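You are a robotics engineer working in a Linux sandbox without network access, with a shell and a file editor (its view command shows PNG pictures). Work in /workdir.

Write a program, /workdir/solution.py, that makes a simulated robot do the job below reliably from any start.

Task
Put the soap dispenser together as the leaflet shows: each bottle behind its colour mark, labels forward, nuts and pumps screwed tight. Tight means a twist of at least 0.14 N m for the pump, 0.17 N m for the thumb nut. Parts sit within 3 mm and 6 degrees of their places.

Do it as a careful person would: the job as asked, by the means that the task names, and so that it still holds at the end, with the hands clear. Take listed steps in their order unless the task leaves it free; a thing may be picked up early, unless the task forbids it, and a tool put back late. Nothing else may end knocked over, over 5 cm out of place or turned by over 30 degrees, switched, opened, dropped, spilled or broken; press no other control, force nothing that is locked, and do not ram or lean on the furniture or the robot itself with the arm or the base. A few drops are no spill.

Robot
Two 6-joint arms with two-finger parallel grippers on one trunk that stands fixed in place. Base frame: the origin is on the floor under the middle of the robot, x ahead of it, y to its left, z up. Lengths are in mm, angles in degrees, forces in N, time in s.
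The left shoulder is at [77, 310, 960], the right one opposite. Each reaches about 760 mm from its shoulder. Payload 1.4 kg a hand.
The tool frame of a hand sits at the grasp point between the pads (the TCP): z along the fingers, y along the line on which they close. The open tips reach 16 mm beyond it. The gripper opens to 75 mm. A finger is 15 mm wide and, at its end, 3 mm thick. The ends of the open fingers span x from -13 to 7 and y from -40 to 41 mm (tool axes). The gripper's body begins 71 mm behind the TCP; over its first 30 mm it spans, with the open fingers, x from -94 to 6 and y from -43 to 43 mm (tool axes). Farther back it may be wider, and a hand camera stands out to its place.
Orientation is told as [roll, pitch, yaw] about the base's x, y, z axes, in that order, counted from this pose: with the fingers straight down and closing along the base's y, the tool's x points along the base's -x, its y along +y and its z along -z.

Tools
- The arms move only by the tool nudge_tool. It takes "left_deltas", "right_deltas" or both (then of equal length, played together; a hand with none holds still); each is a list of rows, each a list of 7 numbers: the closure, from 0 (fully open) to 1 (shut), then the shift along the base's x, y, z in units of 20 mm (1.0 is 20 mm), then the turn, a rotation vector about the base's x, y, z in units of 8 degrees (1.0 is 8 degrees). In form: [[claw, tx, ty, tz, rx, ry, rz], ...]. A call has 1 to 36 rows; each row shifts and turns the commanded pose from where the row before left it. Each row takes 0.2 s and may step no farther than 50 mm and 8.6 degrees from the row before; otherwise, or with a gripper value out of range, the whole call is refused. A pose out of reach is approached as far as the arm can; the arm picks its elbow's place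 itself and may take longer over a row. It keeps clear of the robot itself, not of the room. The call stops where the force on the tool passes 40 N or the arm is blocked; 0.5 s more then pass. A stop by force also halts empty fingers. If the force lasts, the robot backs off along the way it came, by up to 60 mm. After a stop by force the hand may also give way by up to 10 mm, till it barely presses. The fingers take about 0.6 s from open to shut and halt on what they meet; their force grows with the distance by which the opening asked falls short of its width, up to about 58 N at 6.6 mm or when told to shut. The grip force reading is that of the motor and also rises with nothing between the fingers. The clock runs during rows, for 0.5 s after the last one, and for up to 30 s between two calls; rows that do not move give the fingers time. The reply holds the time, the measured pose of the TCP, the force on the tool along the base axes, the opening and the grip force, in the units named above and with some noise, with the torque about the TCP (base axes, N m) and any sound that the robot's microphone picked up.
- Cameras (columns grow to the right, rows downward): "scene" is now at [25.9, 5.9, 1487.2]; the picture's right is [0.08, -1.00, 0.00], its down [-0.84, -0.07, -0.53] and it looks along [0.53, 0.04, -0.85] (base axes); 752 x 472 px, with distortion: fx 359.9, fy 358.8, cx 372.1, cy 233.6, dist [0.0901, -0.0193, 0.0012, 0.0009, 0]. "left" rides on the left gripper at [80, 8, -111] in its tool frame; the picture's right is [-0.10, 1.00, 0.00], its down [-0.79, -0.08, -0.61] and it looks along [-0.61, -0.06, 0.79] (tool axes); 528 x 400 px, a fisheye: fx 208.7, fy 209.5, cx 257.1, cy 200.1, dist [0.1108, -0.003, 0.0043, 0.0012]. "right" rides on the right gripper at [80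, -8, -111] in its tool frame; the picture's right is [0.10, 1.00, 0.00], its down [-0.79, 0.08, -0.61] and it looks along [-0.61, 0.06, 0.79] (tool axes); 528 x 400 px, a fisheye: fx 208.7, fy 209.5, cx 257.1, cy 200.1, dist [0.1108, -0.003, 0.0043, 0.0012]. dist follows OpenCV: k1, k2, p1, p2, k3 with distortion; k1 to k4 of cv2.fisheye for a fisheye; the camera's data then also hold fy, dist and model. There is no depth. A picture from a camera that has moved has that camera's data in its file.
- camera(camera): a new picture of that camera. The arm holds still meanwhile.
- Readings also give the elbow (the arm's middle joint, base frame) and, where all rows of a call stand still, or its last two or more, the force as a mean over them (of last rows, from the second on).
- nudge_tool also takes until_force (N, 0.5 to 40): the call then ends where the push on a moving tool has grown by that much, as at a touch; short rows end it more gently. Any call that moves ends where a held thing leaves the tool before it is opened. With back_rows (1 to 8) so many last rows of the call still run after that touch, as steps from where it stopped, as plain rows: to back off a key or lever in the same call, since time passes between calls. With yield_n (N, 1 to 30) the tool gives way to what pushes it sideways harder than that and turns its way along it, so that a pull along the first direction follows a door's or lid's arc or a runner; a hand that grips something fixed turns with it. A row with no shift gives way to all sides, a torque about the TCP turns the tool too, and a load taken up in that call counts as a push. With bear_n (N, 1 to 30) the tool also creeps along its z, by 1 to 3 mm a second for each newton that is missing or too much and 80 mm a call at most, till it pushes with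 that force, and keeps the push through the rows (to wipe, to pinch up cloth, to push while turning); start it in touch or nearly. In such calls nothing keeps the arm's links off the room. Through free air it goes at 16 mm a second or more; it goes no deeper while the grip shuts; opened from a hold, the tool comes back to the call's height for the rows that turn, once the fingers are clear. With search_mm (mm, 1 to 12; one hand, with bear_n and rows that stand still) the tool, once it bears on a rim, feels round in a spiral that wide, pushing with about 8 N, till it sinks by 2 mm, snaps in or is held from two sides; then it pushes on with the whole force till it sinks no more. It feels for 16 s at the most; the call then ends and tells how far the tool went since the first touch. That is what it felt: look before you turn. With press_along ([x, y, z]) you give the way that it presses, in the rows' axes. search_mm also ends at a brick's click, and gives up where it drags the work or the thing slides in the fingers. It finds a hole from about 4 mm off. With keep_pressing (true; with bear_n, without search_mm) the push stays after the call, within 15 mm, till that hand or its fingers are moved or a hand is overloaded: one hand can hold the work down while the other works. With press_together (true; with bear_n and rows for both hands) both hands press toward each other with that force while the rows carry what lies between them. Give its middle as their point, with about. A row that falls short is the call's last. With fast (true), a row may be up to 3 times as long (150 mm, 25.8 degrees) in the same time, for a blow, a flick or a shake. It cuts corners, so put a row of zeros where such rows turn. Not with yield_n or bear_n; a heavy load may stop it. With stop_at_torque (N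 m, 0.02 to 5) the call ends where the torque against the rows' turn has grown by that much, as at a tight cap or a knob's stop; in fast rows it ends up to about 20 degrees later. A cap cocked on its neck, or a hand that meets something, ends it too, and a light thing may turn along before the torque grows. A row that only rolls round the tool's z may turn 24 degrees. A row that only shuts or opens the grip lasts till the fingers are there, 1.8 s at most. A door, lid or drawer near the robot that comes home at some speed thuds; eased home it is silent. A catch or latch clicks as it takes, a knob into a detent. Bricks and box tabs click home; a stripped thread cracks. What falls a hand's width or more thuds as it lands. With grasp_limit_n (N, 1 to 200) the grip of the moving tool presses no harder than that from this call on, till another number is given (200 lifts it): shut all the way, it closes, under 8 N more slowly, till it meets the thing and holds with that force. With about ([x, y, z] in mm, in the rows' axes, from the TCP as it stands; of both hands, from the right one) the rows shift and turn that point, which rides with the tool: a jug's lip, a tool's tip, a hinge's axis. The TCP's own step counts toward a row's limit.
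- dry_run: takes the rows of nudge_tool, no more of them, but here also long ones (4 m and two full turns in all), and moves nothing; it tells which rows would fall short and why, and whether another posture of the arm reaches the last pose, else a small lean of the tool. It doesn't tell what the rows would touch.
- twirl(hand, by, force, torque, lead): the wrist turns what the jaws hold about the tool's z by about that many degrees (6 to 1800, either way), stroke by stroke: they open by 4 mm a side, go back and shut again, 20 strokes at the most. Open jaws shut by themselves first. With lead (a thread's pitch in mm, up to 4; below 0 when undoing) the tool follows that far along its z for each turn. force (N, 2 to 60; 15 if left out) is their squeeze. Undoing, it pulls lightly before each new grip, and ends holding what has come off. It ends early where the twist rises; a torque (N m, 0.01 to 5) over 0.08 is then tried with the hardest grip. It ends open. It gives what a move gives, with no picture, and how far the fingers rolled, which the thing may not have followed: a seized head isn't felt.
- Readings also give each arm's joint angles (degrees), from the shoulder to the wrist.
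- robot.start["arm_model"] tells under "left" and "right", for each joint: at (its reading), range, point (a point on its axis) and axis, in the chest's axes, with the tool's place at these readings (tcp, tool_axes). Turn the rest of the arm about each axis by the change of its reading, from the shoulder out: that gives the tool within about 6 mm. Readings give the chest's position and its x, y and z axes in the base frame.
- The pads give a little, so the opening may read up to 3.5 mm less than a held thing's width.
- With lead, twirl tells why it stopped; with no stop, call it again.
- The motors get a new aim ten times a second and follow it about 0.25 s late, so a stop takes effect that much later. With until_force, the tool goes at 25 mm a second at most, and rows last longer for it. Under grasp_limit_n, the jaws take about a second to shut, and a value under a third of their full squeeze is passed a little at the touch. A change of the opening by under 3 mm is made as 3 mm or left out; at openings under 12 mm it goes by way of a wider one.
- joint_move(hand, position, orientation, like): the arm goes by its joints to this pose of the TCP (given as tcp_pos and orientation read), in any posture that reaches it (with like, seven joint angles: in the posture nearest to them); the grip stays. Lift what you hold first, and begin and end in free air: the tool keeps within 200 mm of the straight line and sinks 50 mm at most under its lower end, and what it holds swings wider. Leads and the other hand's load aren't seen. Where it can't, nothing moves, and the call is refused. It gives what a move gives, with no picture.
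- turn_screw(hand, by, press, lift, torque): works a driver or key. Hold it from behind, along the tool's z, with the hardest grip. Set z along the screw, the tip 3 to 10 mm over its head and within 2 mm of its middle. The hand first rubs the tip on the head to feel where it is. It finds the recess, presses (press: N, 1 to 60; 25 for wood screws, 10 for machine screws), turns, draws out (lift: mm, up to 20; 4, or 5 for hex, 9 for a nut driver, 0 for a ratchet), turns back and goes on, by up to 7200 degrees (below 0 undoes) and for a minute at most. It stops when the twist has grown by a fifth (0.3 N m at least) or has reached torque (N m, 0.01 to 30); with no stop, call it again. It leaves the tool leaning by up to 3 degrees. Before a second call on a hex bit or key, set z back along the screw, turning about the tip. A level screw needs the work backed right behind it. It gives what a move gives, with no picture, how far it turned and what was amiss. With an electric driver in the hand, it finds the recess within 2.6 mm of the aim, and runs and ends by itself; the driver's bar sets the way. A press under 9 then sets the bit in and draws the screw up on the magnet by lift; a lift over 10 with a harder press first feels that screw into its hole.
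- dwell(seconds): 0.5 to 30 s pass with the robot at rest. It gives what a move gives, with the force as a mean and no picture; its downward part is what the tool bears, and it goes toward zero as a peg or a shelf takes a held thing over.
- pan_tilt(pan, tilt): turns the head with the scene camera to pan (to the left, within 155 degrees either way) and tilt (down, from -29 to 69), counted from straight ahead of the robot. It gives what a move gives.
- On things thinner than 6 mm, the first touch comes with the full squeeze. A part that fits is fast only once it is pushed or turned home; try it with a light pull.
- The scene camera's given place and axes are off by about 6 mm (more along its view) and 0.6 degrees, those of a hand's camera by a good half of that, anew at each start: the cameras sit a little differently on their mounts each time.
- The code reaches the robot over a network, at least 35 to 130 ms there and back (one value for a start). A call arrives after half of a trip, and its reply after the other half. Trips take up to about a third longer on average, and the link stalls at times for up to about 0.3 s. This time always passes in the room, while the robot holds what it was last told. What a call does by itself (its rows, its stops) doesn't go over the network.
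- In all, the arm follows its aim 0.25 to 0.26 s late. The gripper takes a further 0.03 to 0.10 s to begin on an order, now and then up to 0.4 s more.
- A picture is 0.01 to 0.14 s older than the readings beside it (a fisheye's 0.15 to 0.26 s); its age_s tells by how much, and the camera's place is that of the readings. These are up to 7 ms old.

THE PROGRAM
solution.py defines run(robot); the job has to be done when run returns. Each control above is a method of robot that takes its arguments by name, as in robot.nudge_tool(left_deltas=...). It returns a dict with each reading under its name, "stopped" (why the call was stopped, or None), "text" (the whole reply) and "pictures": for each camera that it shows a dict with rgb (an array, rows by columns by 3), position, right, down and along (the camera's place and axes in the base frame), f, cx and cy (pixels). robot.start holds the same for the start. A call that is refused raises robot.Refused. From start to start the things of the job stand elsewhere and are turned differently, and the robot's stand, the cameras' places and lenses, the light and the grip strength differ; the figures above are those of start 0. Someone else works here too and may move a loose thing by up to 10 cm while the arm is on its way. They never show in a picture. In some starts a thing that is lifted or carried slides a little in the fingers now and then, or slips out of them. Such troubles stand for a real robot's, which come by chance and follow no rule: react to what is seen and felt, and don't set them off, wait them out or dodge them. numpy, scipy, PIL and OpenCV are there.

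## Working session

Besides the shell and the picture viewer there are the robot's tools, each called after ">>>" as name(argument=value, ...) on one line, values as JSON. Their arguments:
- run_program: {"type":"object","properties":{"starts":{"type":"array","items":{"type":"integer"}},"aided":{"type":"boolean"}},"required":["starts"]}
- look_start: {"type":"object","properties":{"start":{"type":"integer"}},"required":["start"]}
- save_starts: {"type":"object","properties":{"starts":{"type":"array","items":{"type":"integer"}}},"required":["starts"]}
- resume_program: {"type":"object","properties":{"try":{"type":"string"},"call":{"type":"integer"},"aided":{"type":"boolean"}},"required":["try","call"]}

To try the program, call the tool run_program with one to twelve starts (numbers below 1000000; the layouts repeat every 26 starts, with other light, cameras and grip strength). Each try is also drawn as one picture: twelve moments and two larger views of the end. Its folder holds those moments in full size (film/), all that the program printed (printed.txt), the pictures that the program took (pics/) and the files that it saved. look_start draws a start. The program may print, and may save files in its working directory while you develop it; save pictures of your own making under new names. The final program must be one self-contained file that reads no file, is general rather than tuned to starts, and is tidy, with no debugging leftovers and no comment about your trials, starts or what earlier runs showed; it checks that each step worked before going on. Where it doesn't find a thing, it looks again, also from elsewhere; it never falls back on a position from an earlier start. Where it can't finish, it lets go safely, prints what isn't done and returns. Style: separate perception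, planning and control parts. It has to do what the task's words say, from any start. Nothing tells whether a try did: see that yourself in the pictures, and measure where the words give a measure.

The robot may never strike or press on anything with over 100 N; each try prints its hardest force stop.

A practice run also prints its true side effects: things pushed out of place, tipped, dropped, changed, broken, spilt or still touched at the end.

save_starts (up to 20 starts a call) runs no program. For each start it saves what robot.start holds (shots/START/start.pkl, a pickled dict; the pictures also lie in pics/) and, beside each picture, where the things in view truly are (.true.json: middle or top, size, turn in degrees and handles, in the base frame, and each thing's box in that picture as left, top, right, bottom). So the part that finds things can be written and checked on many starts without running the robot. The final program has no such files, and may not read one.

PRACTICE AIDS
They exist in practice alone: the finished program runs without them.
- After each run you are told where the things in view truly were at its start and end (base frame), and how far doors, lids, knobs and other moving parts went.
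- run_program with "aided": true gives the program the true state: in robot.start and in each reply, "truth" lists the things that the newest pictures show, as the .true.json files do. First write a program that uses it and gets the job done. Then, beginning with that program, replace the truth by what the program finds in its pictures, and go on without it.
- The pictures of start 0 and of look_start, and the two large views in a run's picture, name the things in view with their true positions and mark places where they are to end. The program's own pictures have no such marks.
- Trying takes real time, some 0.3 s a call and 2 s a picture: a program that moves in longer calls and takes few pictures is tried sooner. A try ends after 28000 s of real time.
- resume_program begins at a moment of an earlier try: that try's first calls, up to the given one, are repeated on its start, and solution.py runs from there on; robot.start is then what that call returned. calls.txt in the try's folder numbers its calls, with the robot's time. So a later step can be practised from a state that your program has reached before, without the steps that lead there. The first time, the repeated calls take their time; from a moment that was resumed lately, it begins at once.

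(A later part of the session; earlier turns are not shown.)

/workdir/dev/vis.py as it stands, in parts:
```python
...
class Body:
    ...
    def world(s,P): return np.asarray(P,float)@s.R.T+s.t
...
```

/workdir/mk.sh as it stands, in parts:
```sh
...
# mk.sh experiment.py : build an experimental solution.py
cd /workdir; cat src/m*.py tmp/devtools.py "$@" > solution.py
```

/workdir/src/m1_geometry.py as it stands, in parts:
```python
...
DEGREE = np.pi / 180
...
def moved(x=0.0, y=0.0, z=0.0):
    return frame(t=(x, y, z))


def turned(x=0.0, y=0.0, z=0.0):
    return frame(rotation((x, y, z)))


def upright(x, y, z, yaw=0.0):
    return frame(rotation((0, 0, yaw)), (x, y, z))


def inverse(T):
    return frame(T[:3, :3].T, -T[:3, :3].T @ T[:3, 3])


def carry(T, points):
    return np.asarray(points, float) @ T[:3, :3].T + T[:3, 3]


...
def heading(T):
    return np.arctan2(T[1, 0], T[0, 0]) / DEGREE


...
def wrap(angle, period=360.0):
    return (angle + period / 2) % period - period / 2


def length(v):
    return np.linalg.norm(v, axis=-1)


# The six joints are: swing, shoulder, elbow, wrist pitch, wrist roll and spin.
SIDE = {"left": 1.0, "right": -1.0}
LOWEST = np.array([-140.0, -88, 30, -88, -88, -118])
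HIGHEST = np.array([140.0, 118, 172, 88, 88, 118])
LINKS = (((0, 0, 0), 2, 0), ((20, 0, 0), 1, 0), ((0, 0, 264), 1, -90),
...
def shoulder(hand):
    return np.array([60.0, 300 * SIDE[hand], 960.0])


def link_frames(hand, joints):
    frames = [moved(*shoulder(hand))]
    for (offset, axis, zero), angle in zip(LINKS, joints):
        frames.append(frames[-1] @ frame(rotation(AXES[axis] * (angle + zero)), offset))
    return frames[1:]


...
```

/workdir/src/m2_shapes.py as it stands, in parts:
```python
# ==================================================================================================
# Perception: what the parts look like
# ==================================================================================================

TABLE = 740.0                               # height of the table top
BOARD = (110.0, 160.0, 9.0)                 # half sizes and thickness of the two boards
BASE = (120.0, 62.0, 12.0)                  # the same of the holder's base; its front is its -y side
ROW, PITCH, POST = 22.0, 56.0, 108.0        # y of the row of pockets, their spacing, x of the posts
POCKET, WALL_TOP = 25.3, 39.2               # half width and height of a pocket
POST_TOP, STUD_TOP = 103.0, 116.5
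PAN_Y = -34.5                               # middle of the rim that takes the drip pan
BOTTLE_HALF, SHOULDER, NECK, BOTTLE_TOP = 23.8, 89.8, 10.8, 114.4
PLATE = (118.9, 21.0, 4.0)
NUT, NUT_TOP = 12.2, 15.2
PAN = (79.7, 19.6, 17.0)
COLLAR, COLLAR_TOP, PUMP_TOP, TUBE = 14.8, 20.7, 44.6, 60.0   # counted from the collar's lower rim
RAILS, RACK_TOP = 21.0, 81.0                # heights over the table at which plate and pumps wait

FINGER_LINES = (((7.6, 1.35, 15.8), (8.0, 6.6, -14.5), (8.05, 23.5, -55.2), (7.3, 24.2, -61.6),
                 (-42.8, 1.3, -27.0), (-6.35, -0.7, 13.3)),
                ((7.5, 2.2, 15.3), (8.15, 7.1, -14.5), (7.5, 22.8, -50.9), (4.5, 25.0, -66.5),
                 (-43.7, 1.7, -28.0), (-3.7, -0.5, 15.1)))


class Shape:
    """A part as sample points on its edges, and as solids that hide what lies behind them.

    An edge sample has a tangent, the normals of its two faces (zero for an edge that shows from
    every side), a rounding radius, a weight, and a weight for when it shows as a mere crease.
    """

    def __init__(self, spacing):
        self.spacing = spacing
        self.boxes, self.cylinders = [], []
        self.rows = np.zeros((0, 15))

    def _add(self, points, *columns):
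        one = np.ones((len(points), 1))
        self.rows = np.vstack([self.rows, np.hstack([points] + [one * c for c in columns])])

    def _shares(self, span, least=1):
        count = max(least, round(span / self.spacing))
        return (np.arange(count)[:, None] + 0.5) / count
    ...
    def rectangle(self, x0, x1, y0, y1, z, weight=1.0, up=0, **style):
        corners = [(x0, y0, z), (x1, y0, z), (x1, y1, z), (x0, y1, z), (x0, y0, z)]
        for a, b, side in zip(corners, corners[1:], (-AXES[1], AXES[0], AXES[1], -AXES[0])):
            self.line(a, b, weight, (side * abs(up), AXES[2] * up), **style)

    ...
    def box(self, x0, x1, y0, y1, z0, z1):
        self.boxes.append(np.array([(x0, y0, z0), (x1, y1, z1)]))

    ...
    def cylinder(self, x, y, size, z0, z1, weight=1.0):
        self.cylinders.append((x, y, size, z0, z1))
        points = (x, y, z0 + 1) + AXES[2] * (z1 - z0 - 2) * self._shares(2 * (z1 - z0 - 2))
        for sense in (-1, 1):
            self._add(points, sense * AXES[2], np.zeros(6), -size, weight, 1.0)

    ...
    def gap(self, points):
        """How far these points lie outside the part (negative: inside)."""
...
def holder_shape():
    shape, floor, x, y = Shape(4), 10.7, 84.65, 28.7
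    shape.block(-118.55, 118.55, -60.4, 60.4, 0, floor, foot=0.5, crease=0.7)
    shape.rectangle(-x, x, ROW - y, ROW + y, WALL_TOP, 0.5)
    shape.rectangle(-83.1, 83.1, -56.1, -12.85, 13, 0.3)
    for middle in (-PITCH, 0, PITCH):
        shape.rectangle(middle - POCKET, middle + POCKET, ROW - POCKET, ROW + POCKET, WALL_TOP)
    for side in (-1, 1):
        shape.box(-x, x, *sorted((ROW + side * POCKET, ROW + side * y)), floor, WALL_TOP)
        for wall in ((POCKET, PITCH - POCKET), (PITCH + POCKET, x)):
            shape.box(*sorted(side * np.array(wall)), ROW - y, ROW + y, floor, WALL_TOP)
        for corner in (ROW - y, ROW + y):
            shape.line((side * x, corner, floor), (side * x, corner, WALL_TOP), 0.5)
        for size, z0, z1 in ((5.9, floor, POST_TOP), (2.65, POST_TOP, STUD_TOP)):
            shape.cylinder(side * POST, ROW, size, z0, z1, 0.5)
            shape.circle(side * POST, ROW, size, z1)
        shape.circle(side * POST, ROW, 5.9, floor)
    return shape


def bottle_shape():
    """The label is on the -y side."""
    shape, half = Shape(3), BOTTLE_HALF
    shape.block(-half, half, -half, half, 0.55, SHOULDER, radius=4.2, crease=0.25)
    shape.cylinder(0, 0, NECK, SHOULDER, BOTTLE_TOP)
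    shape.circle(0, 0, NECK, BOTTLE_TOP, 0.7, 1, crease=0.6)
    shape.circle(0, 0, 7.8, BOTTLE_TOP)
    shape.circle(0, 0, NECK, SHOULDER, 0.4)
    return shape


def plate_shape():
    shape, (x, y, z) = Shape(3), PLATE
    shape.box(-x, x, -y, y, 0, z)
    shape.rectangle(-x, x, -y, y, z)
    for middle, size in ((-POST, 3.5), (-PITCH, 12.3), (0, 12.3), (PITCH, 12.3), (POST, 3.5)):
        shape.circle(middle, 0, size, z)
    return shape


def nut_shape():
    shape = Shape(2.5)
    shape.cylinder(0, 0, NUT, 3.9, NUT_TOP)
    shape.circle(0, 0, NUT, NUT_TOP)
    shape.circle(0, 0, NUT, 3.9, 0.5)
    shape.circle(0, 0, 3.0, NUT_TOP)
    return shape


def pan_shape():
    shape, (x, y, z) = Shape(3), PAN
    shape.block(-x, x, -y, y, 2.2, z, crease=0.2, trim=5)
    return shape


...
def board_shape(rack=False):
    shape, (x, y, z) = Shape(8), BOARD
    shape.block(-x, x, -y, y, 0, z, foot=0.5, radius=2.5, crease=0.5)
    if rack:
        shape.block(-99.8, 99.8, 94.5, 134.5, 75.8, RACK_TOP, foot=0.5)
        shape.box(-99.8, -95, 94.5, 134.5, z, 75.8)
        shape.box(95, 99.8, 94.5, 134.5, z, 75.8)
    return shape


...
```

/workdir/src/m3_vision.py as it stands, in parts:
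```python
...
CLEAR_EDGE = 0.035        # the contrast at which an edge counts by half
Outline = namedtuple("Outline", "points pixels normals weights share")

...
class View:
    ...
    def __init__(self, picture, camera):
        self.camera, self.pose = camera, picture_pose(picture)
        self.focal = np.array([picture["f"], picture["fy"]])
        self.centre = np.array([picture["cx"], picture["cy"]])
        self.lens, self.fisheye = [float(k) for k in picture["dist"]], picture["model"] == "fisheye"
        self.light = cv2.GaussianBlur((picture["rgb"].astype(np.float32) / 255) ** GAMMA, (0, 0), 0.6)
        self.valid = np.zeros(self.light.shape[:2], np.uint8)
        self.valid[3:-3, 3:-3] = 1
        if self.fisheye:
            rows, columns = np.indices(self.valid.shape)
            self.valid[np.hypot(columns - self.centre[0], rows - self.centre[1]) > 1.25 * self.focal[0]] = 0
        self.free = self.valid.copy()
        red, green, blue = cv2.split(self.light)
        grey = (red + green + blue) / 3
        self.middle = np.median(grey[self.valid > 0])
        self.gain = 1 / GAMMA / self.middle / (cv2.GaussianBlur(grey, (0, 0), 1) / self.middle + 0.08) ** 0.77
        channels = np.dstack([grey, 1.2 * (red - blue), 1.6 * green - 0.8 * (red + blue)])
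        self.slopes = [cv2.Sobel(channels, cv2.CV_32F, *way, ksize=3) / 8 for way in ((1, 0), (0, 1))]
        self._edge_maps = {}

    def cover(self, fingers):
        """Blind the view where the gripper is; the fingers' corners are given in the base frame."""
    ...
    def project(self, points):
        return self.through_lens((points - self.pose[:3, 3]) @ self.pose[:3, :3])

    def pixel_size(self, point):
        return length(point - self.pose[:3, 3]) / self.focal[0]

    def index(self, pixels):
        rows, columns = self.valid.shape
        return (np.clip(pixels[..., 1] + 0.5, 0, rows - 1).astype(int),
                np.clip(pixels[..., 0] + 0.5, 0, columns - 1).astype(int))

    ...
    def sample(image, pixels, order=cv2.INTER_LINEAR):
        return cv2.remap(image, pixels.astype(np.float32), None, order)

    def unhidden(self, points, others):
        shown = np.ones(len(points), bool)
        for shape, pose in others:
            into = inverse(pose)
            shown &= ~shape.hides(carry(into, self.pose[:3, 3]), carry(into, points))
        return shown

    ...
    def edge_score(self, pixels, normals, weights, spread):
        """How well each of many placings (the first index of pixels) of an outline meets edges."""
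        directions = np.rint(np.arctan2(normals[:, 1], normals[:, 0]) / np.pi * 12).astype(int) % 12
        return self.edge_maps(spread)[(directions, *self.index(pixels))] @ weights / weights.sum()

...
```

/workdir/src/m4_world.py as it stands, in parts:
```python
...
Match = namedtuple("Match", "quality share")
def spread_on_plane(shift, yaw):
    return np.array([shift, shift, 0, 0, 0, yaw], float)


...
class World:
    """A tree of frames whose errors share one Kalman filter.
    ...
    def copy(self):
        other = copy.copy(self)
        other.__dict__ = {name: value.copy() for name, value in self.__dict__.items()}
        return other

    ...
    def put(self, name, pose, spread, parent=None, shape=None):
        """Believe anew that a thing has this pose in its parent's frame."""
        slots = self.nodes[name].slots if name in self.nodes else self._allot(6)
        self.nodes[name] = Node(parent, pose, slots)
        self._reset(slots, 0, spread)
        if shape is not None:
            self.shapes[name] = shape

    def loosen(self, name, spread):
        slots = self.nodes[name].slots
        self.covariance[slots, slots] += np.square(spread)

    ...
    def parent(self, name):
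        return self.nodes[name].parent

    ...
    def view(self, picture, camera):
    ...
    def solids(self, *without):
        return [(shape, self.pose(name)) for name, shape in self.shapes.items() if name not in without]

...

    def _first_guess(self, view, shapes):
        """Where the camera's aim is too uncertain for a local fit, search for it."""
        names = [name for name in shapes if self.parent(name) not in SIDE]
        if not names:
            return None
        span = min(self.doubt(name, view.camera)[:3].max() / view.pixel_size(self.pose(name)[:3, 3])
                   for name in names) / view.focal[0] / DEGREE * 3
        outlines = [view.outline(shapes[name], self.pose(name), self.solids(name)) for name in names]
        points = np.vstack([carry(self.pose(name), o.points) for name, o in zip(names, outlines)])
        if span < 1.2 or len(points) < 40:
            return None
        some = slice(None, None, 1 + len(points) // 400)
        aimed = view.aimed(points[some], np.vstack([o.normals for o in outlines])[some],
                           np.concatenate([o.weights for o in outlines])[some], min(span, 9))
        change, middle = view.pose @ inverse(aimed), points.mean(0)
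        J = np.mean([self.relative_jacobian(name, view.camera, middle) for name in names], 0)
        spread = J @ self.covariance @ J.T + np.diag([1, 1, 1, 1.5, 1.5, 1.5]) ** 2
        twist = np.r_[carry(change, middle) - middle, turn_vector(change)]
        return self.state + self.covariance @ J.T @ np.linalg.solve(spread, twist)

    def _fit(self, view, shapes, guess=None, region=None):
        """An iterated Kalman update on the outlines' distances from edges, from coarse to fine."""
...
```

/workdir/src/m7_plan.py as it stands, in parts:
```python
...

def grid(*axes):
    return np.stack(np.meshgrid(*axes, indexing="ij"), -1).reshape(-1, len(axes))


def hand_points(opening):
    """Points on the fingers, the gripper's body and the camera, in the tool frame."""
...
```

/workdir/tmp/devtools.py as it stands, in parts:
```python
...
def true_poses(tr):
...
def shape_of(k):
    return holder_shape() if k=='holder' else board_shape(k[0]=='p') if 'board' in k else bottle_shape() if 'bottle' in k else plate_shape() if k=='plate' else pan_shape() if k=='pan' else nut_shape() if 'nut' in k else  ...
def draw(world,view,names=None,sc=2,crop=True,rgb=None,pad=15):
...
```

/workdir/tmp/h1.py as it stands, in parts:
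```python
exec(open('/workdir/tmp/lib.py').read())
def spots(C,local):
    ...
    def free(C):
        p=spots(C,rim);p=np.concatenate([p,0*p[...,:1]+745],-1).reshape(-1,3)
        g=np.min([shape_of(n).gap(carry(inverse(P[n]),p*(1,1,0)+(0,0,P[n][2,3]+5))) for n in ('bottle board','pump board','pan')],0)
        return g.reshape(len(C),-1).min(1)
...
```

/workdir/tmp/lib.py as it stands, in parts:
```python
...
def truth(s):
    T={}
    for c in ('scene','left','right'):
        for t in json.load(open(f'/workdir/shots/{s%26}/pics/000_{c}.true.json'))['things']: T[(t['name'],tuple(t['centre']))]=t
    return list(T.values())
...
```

```bash
cd /workdir; cp -r src tmp/src_old; python3 - <<'EOF'
import re
p='src/m1_geometry.py';s=open(p).read()
s=s.replace('''    return np.linalg.norm(v, axis=-1)

''','''    return np.linalg.norm(v, axis=-1)


def grid(*axes):
    return np.stack(np.meshgrid(*axes, indexing="ij"), -1).reshape(-1, len(axes)).astype(float)

''')
s=s.replace('''def link_frames(''','''def bearing(hand, point):
    """The direction in which a point lies from a shoulder."""
    x, y = np.subtract(point[:2], shoulder(hand)[:2])
    return np.arctan2(y, x) / DEGREE


def link_frames(''')
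open(p,'w').write(s)
p='src/m2_shapes.py';s=open(p).read()
s=s.replace('''PAN_Y = -34.5                               # middle of the rim that takes the drip pan
''','''PAN_Y, RIM = -33.0, (81.2, 21.3, 16.0)      # middle, inner half sizes and top of the drip pan's rim
''')
s=s.replace('''    every side), a rounding radius, a weight, and a weight for when it shows as a mere crease.
    """

    def __init__(self, spacing):
        self.spacing = spacing
''','''    every side), a rounding radius, a weight, and a weight for when it shows as a mere crease.
    The patches are points that show the part's paint. A turn by the period leaves its outline alike.
    """

    def __init__(self, spacing, paint=None, patches=None, period=360.0):
        self.spacing, self.paint, self.patches, self.period = spacing, paint, patches, period
''')
s=s.replace('''    shape, floor, x, y = Shape(4), 10.7, 84.65, 28.7
''','''    shape = Shape(4, "grey", grid(np.linspace(-100, 100, 4), [-48, -20, 54], [BASE[2]]))
    floor, x, y = 10.7, 84.65, 28.7
''')
s=s.replace('''    shape.rectangle(-83.1, 83.1, -56.1, -12.85, 13, 0.3)
''','''    shape.rectangle(-RIM[0], RIM[0], PAN_Y - RIM[1], PAN_Y + RIM[1], RIM[2] - 1, 0.3)
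''')
s=s.replace('''        for wall in ((POCKET''','''        shape.box(-x, x, *sorted(PAN_Y + side * (RIM[1] + np.array([0, 3]))), floor, RIM[2] - 1)
        shape.box(*sorted((side * RIM[0], side * x)), PAN_Y - RIM[1], PAN_Y + RIM[1], floor, RIM[2] - 1)
        for wall in ((POCKET''')
s=s.replace('''def bottle_shape():
    """The label is on the -y side."""
    shape, half = Shape(3), BOTTLE_HALF
''','''def bottle_shape(paint):
    shape, half = Shape(3, paint, grid([-15, 15], [-15, 15], [SHOULDER - 8, SHOULDER]), 90), BOTTLE_HALF
''')
s=s.replace('''    shape, (x, y, z) = Shape(3), PLATE''','''    shape, (x, y, z) = Shape(3, "grey", grid([-88, -28, 28, 88], [-10, 10], [PLATE[2]]), 180), PLATE''')
s=s.replace('''    shape = Shape(2.5)
    shape.cylinder(0, 0, NUT''','''    shape = Shape(2.5, "brass", grid([-5, 5], [-5, 5], [NUT_TOP - 2]), 1)
    shape.cylinder(0, 0, NUT''')
s=s.replace('''    shape, (x, y, z) = Shape(3), PAN''','''    shape, (x, y, z) = Shape(3, "black", grid(np.linspace(-68, 68, 5), [-9, 9], [PAN[2] - 4]), 180), PAN''')
s=s.replace('''    shape = Shape(2.5)
    shape.cylinder(0, 0, 2.4''','''    shape = Shape(2.5, "black", np.vstack([grid([-6, 6], [-6, 6], [12]), [(0, 0, 38)]]))
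    shape.cylinder(0, 0, 2.4''')
s=s.replace('''    shape, (x, y, z) = Shape(8), BOARD
''','''    patches = grid([-85, 0, 85], [-135, -45, 45, 135], [BOARD[2]])
    shape, (x, y, z) = Shape(8, "grey", patches, 360 if rack else 180), BOARD
''')
open(p,'w').write(s)

p='src/m3_vision.py';s=open(p).read()
s=s.replace('''Outline = namedtuple''','''PAINTS = {                # ranges of log brightness against the picture's median, log red / green, log blue / green
    "orange": ((-9, 0.6, -9), (9, 9, -1.0)), "green": ((-9, -9, -9), (9, -0.4, -0.5)),
    "white": ((-0.6, -0.2, -0.55), (9, 0.35, 0.1)), "grey": ((-1.2, -0.3, -0.32), (9, 0.28, 0.2)),
    "brass": ((-1.5, -0.15, -9), (9, 0.95, -0.85)), "black": ((-99, -9, -9), (-0.9, 9, 9))}
Outline = namedtuple''')
s=s.replace('''        self._edge_maps = {}

    def cover''','''        red, green, blue = cv2.split(self.light + 0.01 * self.middle)
        self.tones = np.log(np.dstack([grey / self.middle + 0.01, red / green, blue / green]))
        self._edge_maps = {}

    def cover''')
s=s.replace('''    def unhidden(self''','''    def paint_share(self, paint, points):
        """The share of these points (the last but one index) that show a paint; unseen ones count by half."""
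        at, (low, high) = self.index(self.project(points)), PAINTS[paint]
        return np.where(self.free[at], ((self.tones[at] > low) & (self.tones[at] < high)).all(-1), 0.5).mean(-1)

    def unhidden(self''')
open(p,'w').write(s)

p='src/m4_world.py';s=open(p).read()
s=s.replace('''    def _first_guess(''','''    def adjust(self, view, name):
        """Fit one thing, which is nearly where it is believed to be."""
        return self._fit(view, {name: self.shapes[name]}).get(name, Match(0.0, 0.0))

    def _first_guess(''')
open(p,'w').write(s)

open('src/m5_finder.py','w').write('''# ==================================================================================================
# Perception: finding things and reading labels
# ==================================================================================================

FOUND = 0.42              # the least match quality at which a thing counts as seen
LABEL_LINES = grid(np.linspace(-13, 13, 14), [-BOTTLE_HALF], [51.0, 57.7, 64.5])   # above, on and below the bold text
Sighting = namedtuple("Sighting", "rating pose")


def scan(view, shape, poses, shifts, spread=2, painted=True):
    """Try an outline at each pose with each shift. Returns each pose's best sighting, the best first."""
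    sightings, everywhere = [], np.ones_like(view.free)
    for pose in poses:
        tried, paint = shifts, 0
        if painted:
            paint = view.paint_share(shape.paint, carry(pose, shape.patches) + shifts[:, None])
            tried, paint = shifts[paint > 0.55], paint[paint > 0.55]
        outline = view.outline(shape, pose, region=everywhere) if len(tried) else None
        if outline and len(outline.points) > 5:
            some = slice(None, None, 1 + len(outline.points) // 130)
            pixels = view.project(carry(pose, outline.points[some]) + tried[:, None])
            scores = view.edge_score(pixels, outline.normals[some], outline.weights[some], spread) + 0.2 * paint
            sightings.append(Sighting(scores.max(), moved(*tried[scores.argmax()]) @ pose))
    return sorted(sightings, key=lambda sighting: -sighting.rating)


def alike(shape, a, b, shift, turn):
    return length(a[:3, 3] - b[:3, 3]) < shift and abs(wrap(heading(a) - heading(b), shape.period)) < turn


def ground(world, point):
    """The height of the board or the table under a point."""
    for name in world.shapes:
        if name.endswith("board") and (abs(carry(inverse(world.pose(name)), point)[:2]) - BOARD[:2]).max() < 8:
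            return TABLE + BOARD[2]
    return TABLE


def upright_sightings(world, view, shape, area, height):
    """Search an area (its two corners) for an upright thing. Without a height, it stands on the ground."""
    low, high = np.array(area, float)
    step = 3 * view.pixel_size(np.r_[(low + high) / 2, TABLE + 40])
    counts = np.ceil((high - low) / (14 * step)).astype(int)
    half = (high - low) / counts / 2
    tiles = grid(*(np.linspace(a + h, b - h, count) for a, b, h, count in zip(low, high, half, counts)))
    shifts = grid(*(np.linspace(-h, h, 2 + int(2 * h / step)) for h in half), [0])
    yaw_step = min(15.0, 1.7 * step / length(shape.rows[:, :2]).max() / DEGREE)
    yaws = np.linspace(0, shape.period, int(np.ceil(shape.period / yaw_step)), endpoint=False)
    poses = [upright(x, y, height or ground(world, (x, y, TABLE)), yaw) for x, y in tiles for yaw in yaws]
    sightings = scan(view, shape, poses, shifts)
    if height:
        return sightings
    return [Sighting(rating, grounded(world, view, pose)) for rating, pose in sightings[:200]]


def grounded(world, view, pose):
    """A pose slid along its line of sight to the height of the ground."""
    ray = pose[:3, 3] - view.pose[:3, 3]
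    return moved(*ray * (ground(world, pose[:3, 3]) - pose[2, 3]) / ray[2]) @ pose


def is_vacant(world, name, pose):
    """Whether no other thing of some height is known to stand where this pose would put a thing."""
    if name.endswith("board"):
        others = [other for other in world.shapes if other.endswith("board") and other != name]
        return all(length(world.pose(other)[:2, 3] - pose[:2, 3]) > 2 * BOARD[0] for other in others)
    patches = carry(pose, world.shapes[name].patches)
    return all(shape.gap(carry(inverse(other), patches)).mean() > 2 for shape, other in world.solids(name))


def find(world, view, name, shape, area, heights=(None,)):
    """Look for a thing in an area of a picture, and believe the best sighting. Returns whether there was one."""
    view.pose = world.pose(view.camera)
    searched = world.copy()
    searched.shapes[name] = shape
    poses = []
    for height in heights:
        distinct = []
        for _, pose in upright_sightings(world, view, shape, area, height):
            if not any(alike(shape, pose, other, 14, 25) for other in distinct) and is_vacant(searched, name, pose):
                distinct.append(pose)
                if len(distinct) == 4:
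                    break
        poses += distinct
    best = Sighting(FOUND, None)
    for pose in poses:
        trial = world.copy()
        trial.put(name, pose, spread_on_plane(8, 6 if shape.period > 1 else 0), None, shape)
        quality, share = trial.adjust(view, name)
        paint = view.paint_share(shape.paint, carry(trial.pose(name), shape.patches))
        rating = quality * min(1.0, 0.4 + share) * min(1.0, 0.3 + paint)
        if rating > best.rating:
            best = Sighting(rating, trial.pose(name))
    if best.pose is not None:
        world.put(name, best.pose, spread_on_plane(10, 6 if shape.period > 1 else 0), None, shape)
        world.adjust(view, name)
    view.pose = world.pose(view.camera)
    return best.pose is not None


def follow_slide(world, view, name):
    """Allow for a held part having slid or swung between the pads."""
    hand, shape = world.parent(name), world.shapes[name]
    tool, held = world.pose(hand), world.pose(name, hand)
    pads = moved(z=9)
    poses = [tool @ pads @ turned(y=swing) @ inverse(pads) @ held for swing in np.arange(-24, 25, 3)]
    shifts = grid(np.arange(-12, 12.1, 1.5), [0], np.arange(-6, 15.1, 1.5)) @ tool[:3, :3].T
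    now = scan(view, shape, [tool @ held], np.zeros((1, 3)), 1, False)
    best = scan(view, shape, poses, shifts, 1, False)
    if now and best[0].rating > now[0].rating + 0.08:
        world.put(name, inverse(tool) @ best[0].pose, (1.5, 0.5, 1.5, 1, 2.5, 1), hand)
    else:
        world.loosen(name, (0.5, 0.15, 0.5, 0.3, 1.0, 0.3))


def label_pixels(view, side, others):
    """Where a bottle's side would show its text, and at how many pixels a millimetre (0 if it is hidden)."""
    points = carry(side, LABEL_LINES)
    pixels = view.project(points)
    if (carry(inverse(side), view.pose[:3, 3])[1] > -BOTTLE_HALF - 10 or not view.free[view.index(pixels)].all()
            or not view.unhidden(points, others).all()):
        return None, 0.0
    pixels = pixels.reshape(-1, 3, 2)
    along, across = pixels[-1, 1] - pixels[0, 1], pixels[7, 2] - pixels[7, 0]
    return pixels, abs(np.linalg.det([along, across])) / max(length(along), 12) / 13.5


def label_evidence(world, view, name):
    """For each of a bottle's four sides, the log odds that this picture shows the label there."""
    evidence = np.zeros(4)
    for k in range(4):
        pixels, sharpness = label_pixels(view, world.pose(name) @ turned(z=90 * k), world.solids(name))
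        if sharpness > 0.2:
            tones = view.sample(view.tones[..., 0], pixels)
            contrast = np.sort((tones[:, 0] + tones[:, 2]) / 2 - tones[:, 1])[3:-3].mean()
            evidence[k] = np.clip((contrast - min(0.25, 0.65 * (sharpness - 0.1))) / 0.03, -5, 5)
    return evidence


def label_odds(evidence):
    odds = np.exp(evidence - evidence.max())
    return odds / odds.sum()


''')
p='src/m7_plan.py';s=open(p).read()
s=s.replace('''def grid(*axes):
    return np.stack(np.meshgrid(*axes, indexing="ij"), -1).reshape(-1, len(axes))


''','');open(p,'w').write(s)
for p in('tmp/lib.py','tmp/devtools.py'):
    s=open(p).read().replace("bottle_shape() if","bottle_shape(k.split()[0]) if");open(p,'w').write(s)
EOF
cat > tmp/t2.py <<'EOF'
exec(open('/workdir/tmp/lib.py').read())
AREA=((230,-380),(650,620))
names=['pump board','bottle board','holder','orange bottle','green bottle','white bottle','pan','plate','nut 1','nut 2','pump 1','pump 2','pump 3']
for s in map(int,sys.argv[1:]):
    st=pickle.load(open(f'/workdir/shots/{s}/start.pkl','rb'));W=World(st);P=true_poses(truth(s));v=W.view(st['pictures']['scene'],'scene');out=[];t0=time.time()
    for n in names:
        t=time.time();h=(TABLE,) if 'board' in n or n=='holder' else (TABLE+RAILS,) if n=='plate' else (TABLE+RACK_TOP,) if n[:4]=='pump' else (None,)
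        if find(W,v,n,shape_of(n),AREA,h):
            T=W.pose(n);c=[k for k in P if k==n or (k[-1].isdigit() and k[:-1]==n[:-1])];k=min(c,key=lambda k:length(P[k][:2,3]-T[:2,3]))
            e=length(P[k][:3,3]-T[:3,3]);a=wrap(heading(T)-heading(P[k]),W.shapes[n].period);q=W.copy().adjust(v,n)
            out.append('%s%s %d/%d q%.2f%s'%(n[:2],n[-1],e,a,q[0],' BAD' if e>25 or abs(a)>12 else ''))
        else: out.append(n+' MISSING')
        if s==0: print(n,round(time.time()-t,1))
    print(s,'%.0fs'%(time.time()-t0),'; '.join(out),flush=True)
EOF
export OMP_NUM_THREADS=1 OPENBLAS_NUM_THREADS=1; python3 tmp/t2.py 0 1 & python3 tmp/t2.py 3 7; wait
```

```text
3 20s pud 3/0 q0.77; bod 8/0 q0.71; hor 4/0 q0.75; ore 6/2 q0.77; gre 6/-2 q0.73; whe 7/0 q0.69; pan 8/0 q0.86; ple 3/0 q0.87; nu1 3/0 q0.80; nut 2 MISSING; pu1 2/16 q0.72 BAD; pu2 3/-40 q0.71 BAD; pump 3 MISSING
pump board 6.5
bottle board 2.9
holder 9.5
orange bottle 0.3
green bottle 0.3
white bottle 0.9
pan 1.2
plate 2.4
nut 1 0.1
nut 2 0.1
pump 1 1.5
pump 2 1.5
pump 3 1.5
0 29s pud 8/0 q0.75; bod 11/0 q0.74; hor 8/0 q0.76; ore 8/2 q0.68; gre 9/0 q0.73; whe 9/-1 q0.71; pan 10/0 q0.81; ple 8/0 q0.87; nu1 8/0 q0.75; nu2 9/0 q0.75; pu1 8/3 q0.73; pu2 8/2 q0.70; pu3 8/6 q0.68
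7 33s pud 3/-1 q0.73; bod 14/-1 q0.63; hor 9/0 q0.71; ore 13/0 q0.74; gre 13/-4 q0.72; whe 15/2 q0.72; pan 15/-1 q0.54; ple 5/-1 q0.86; nu1 3/0 q0.76; nu2 4/0 q0.74; pu1 7/0 q0.70; pu2 7/66 q0.66 BAD; pu3 6/54 q0.66 BAD
1 45s pud 12/0 q0.75; bod 9/0 q0.68; hor 8/1 q0.72; ore 10/0 q0.76; gre 8/-1 q0.67; whe 10/-1 q0.73; pan 7/0 q0.83; ple 7/0 q0.87; nu1 9/0 q0.78; nu2 7/0 q0.75; pu1 10/5 q0.71; pu2 9/16 q0.72 BAD; pu3 9/11 q0.70
```

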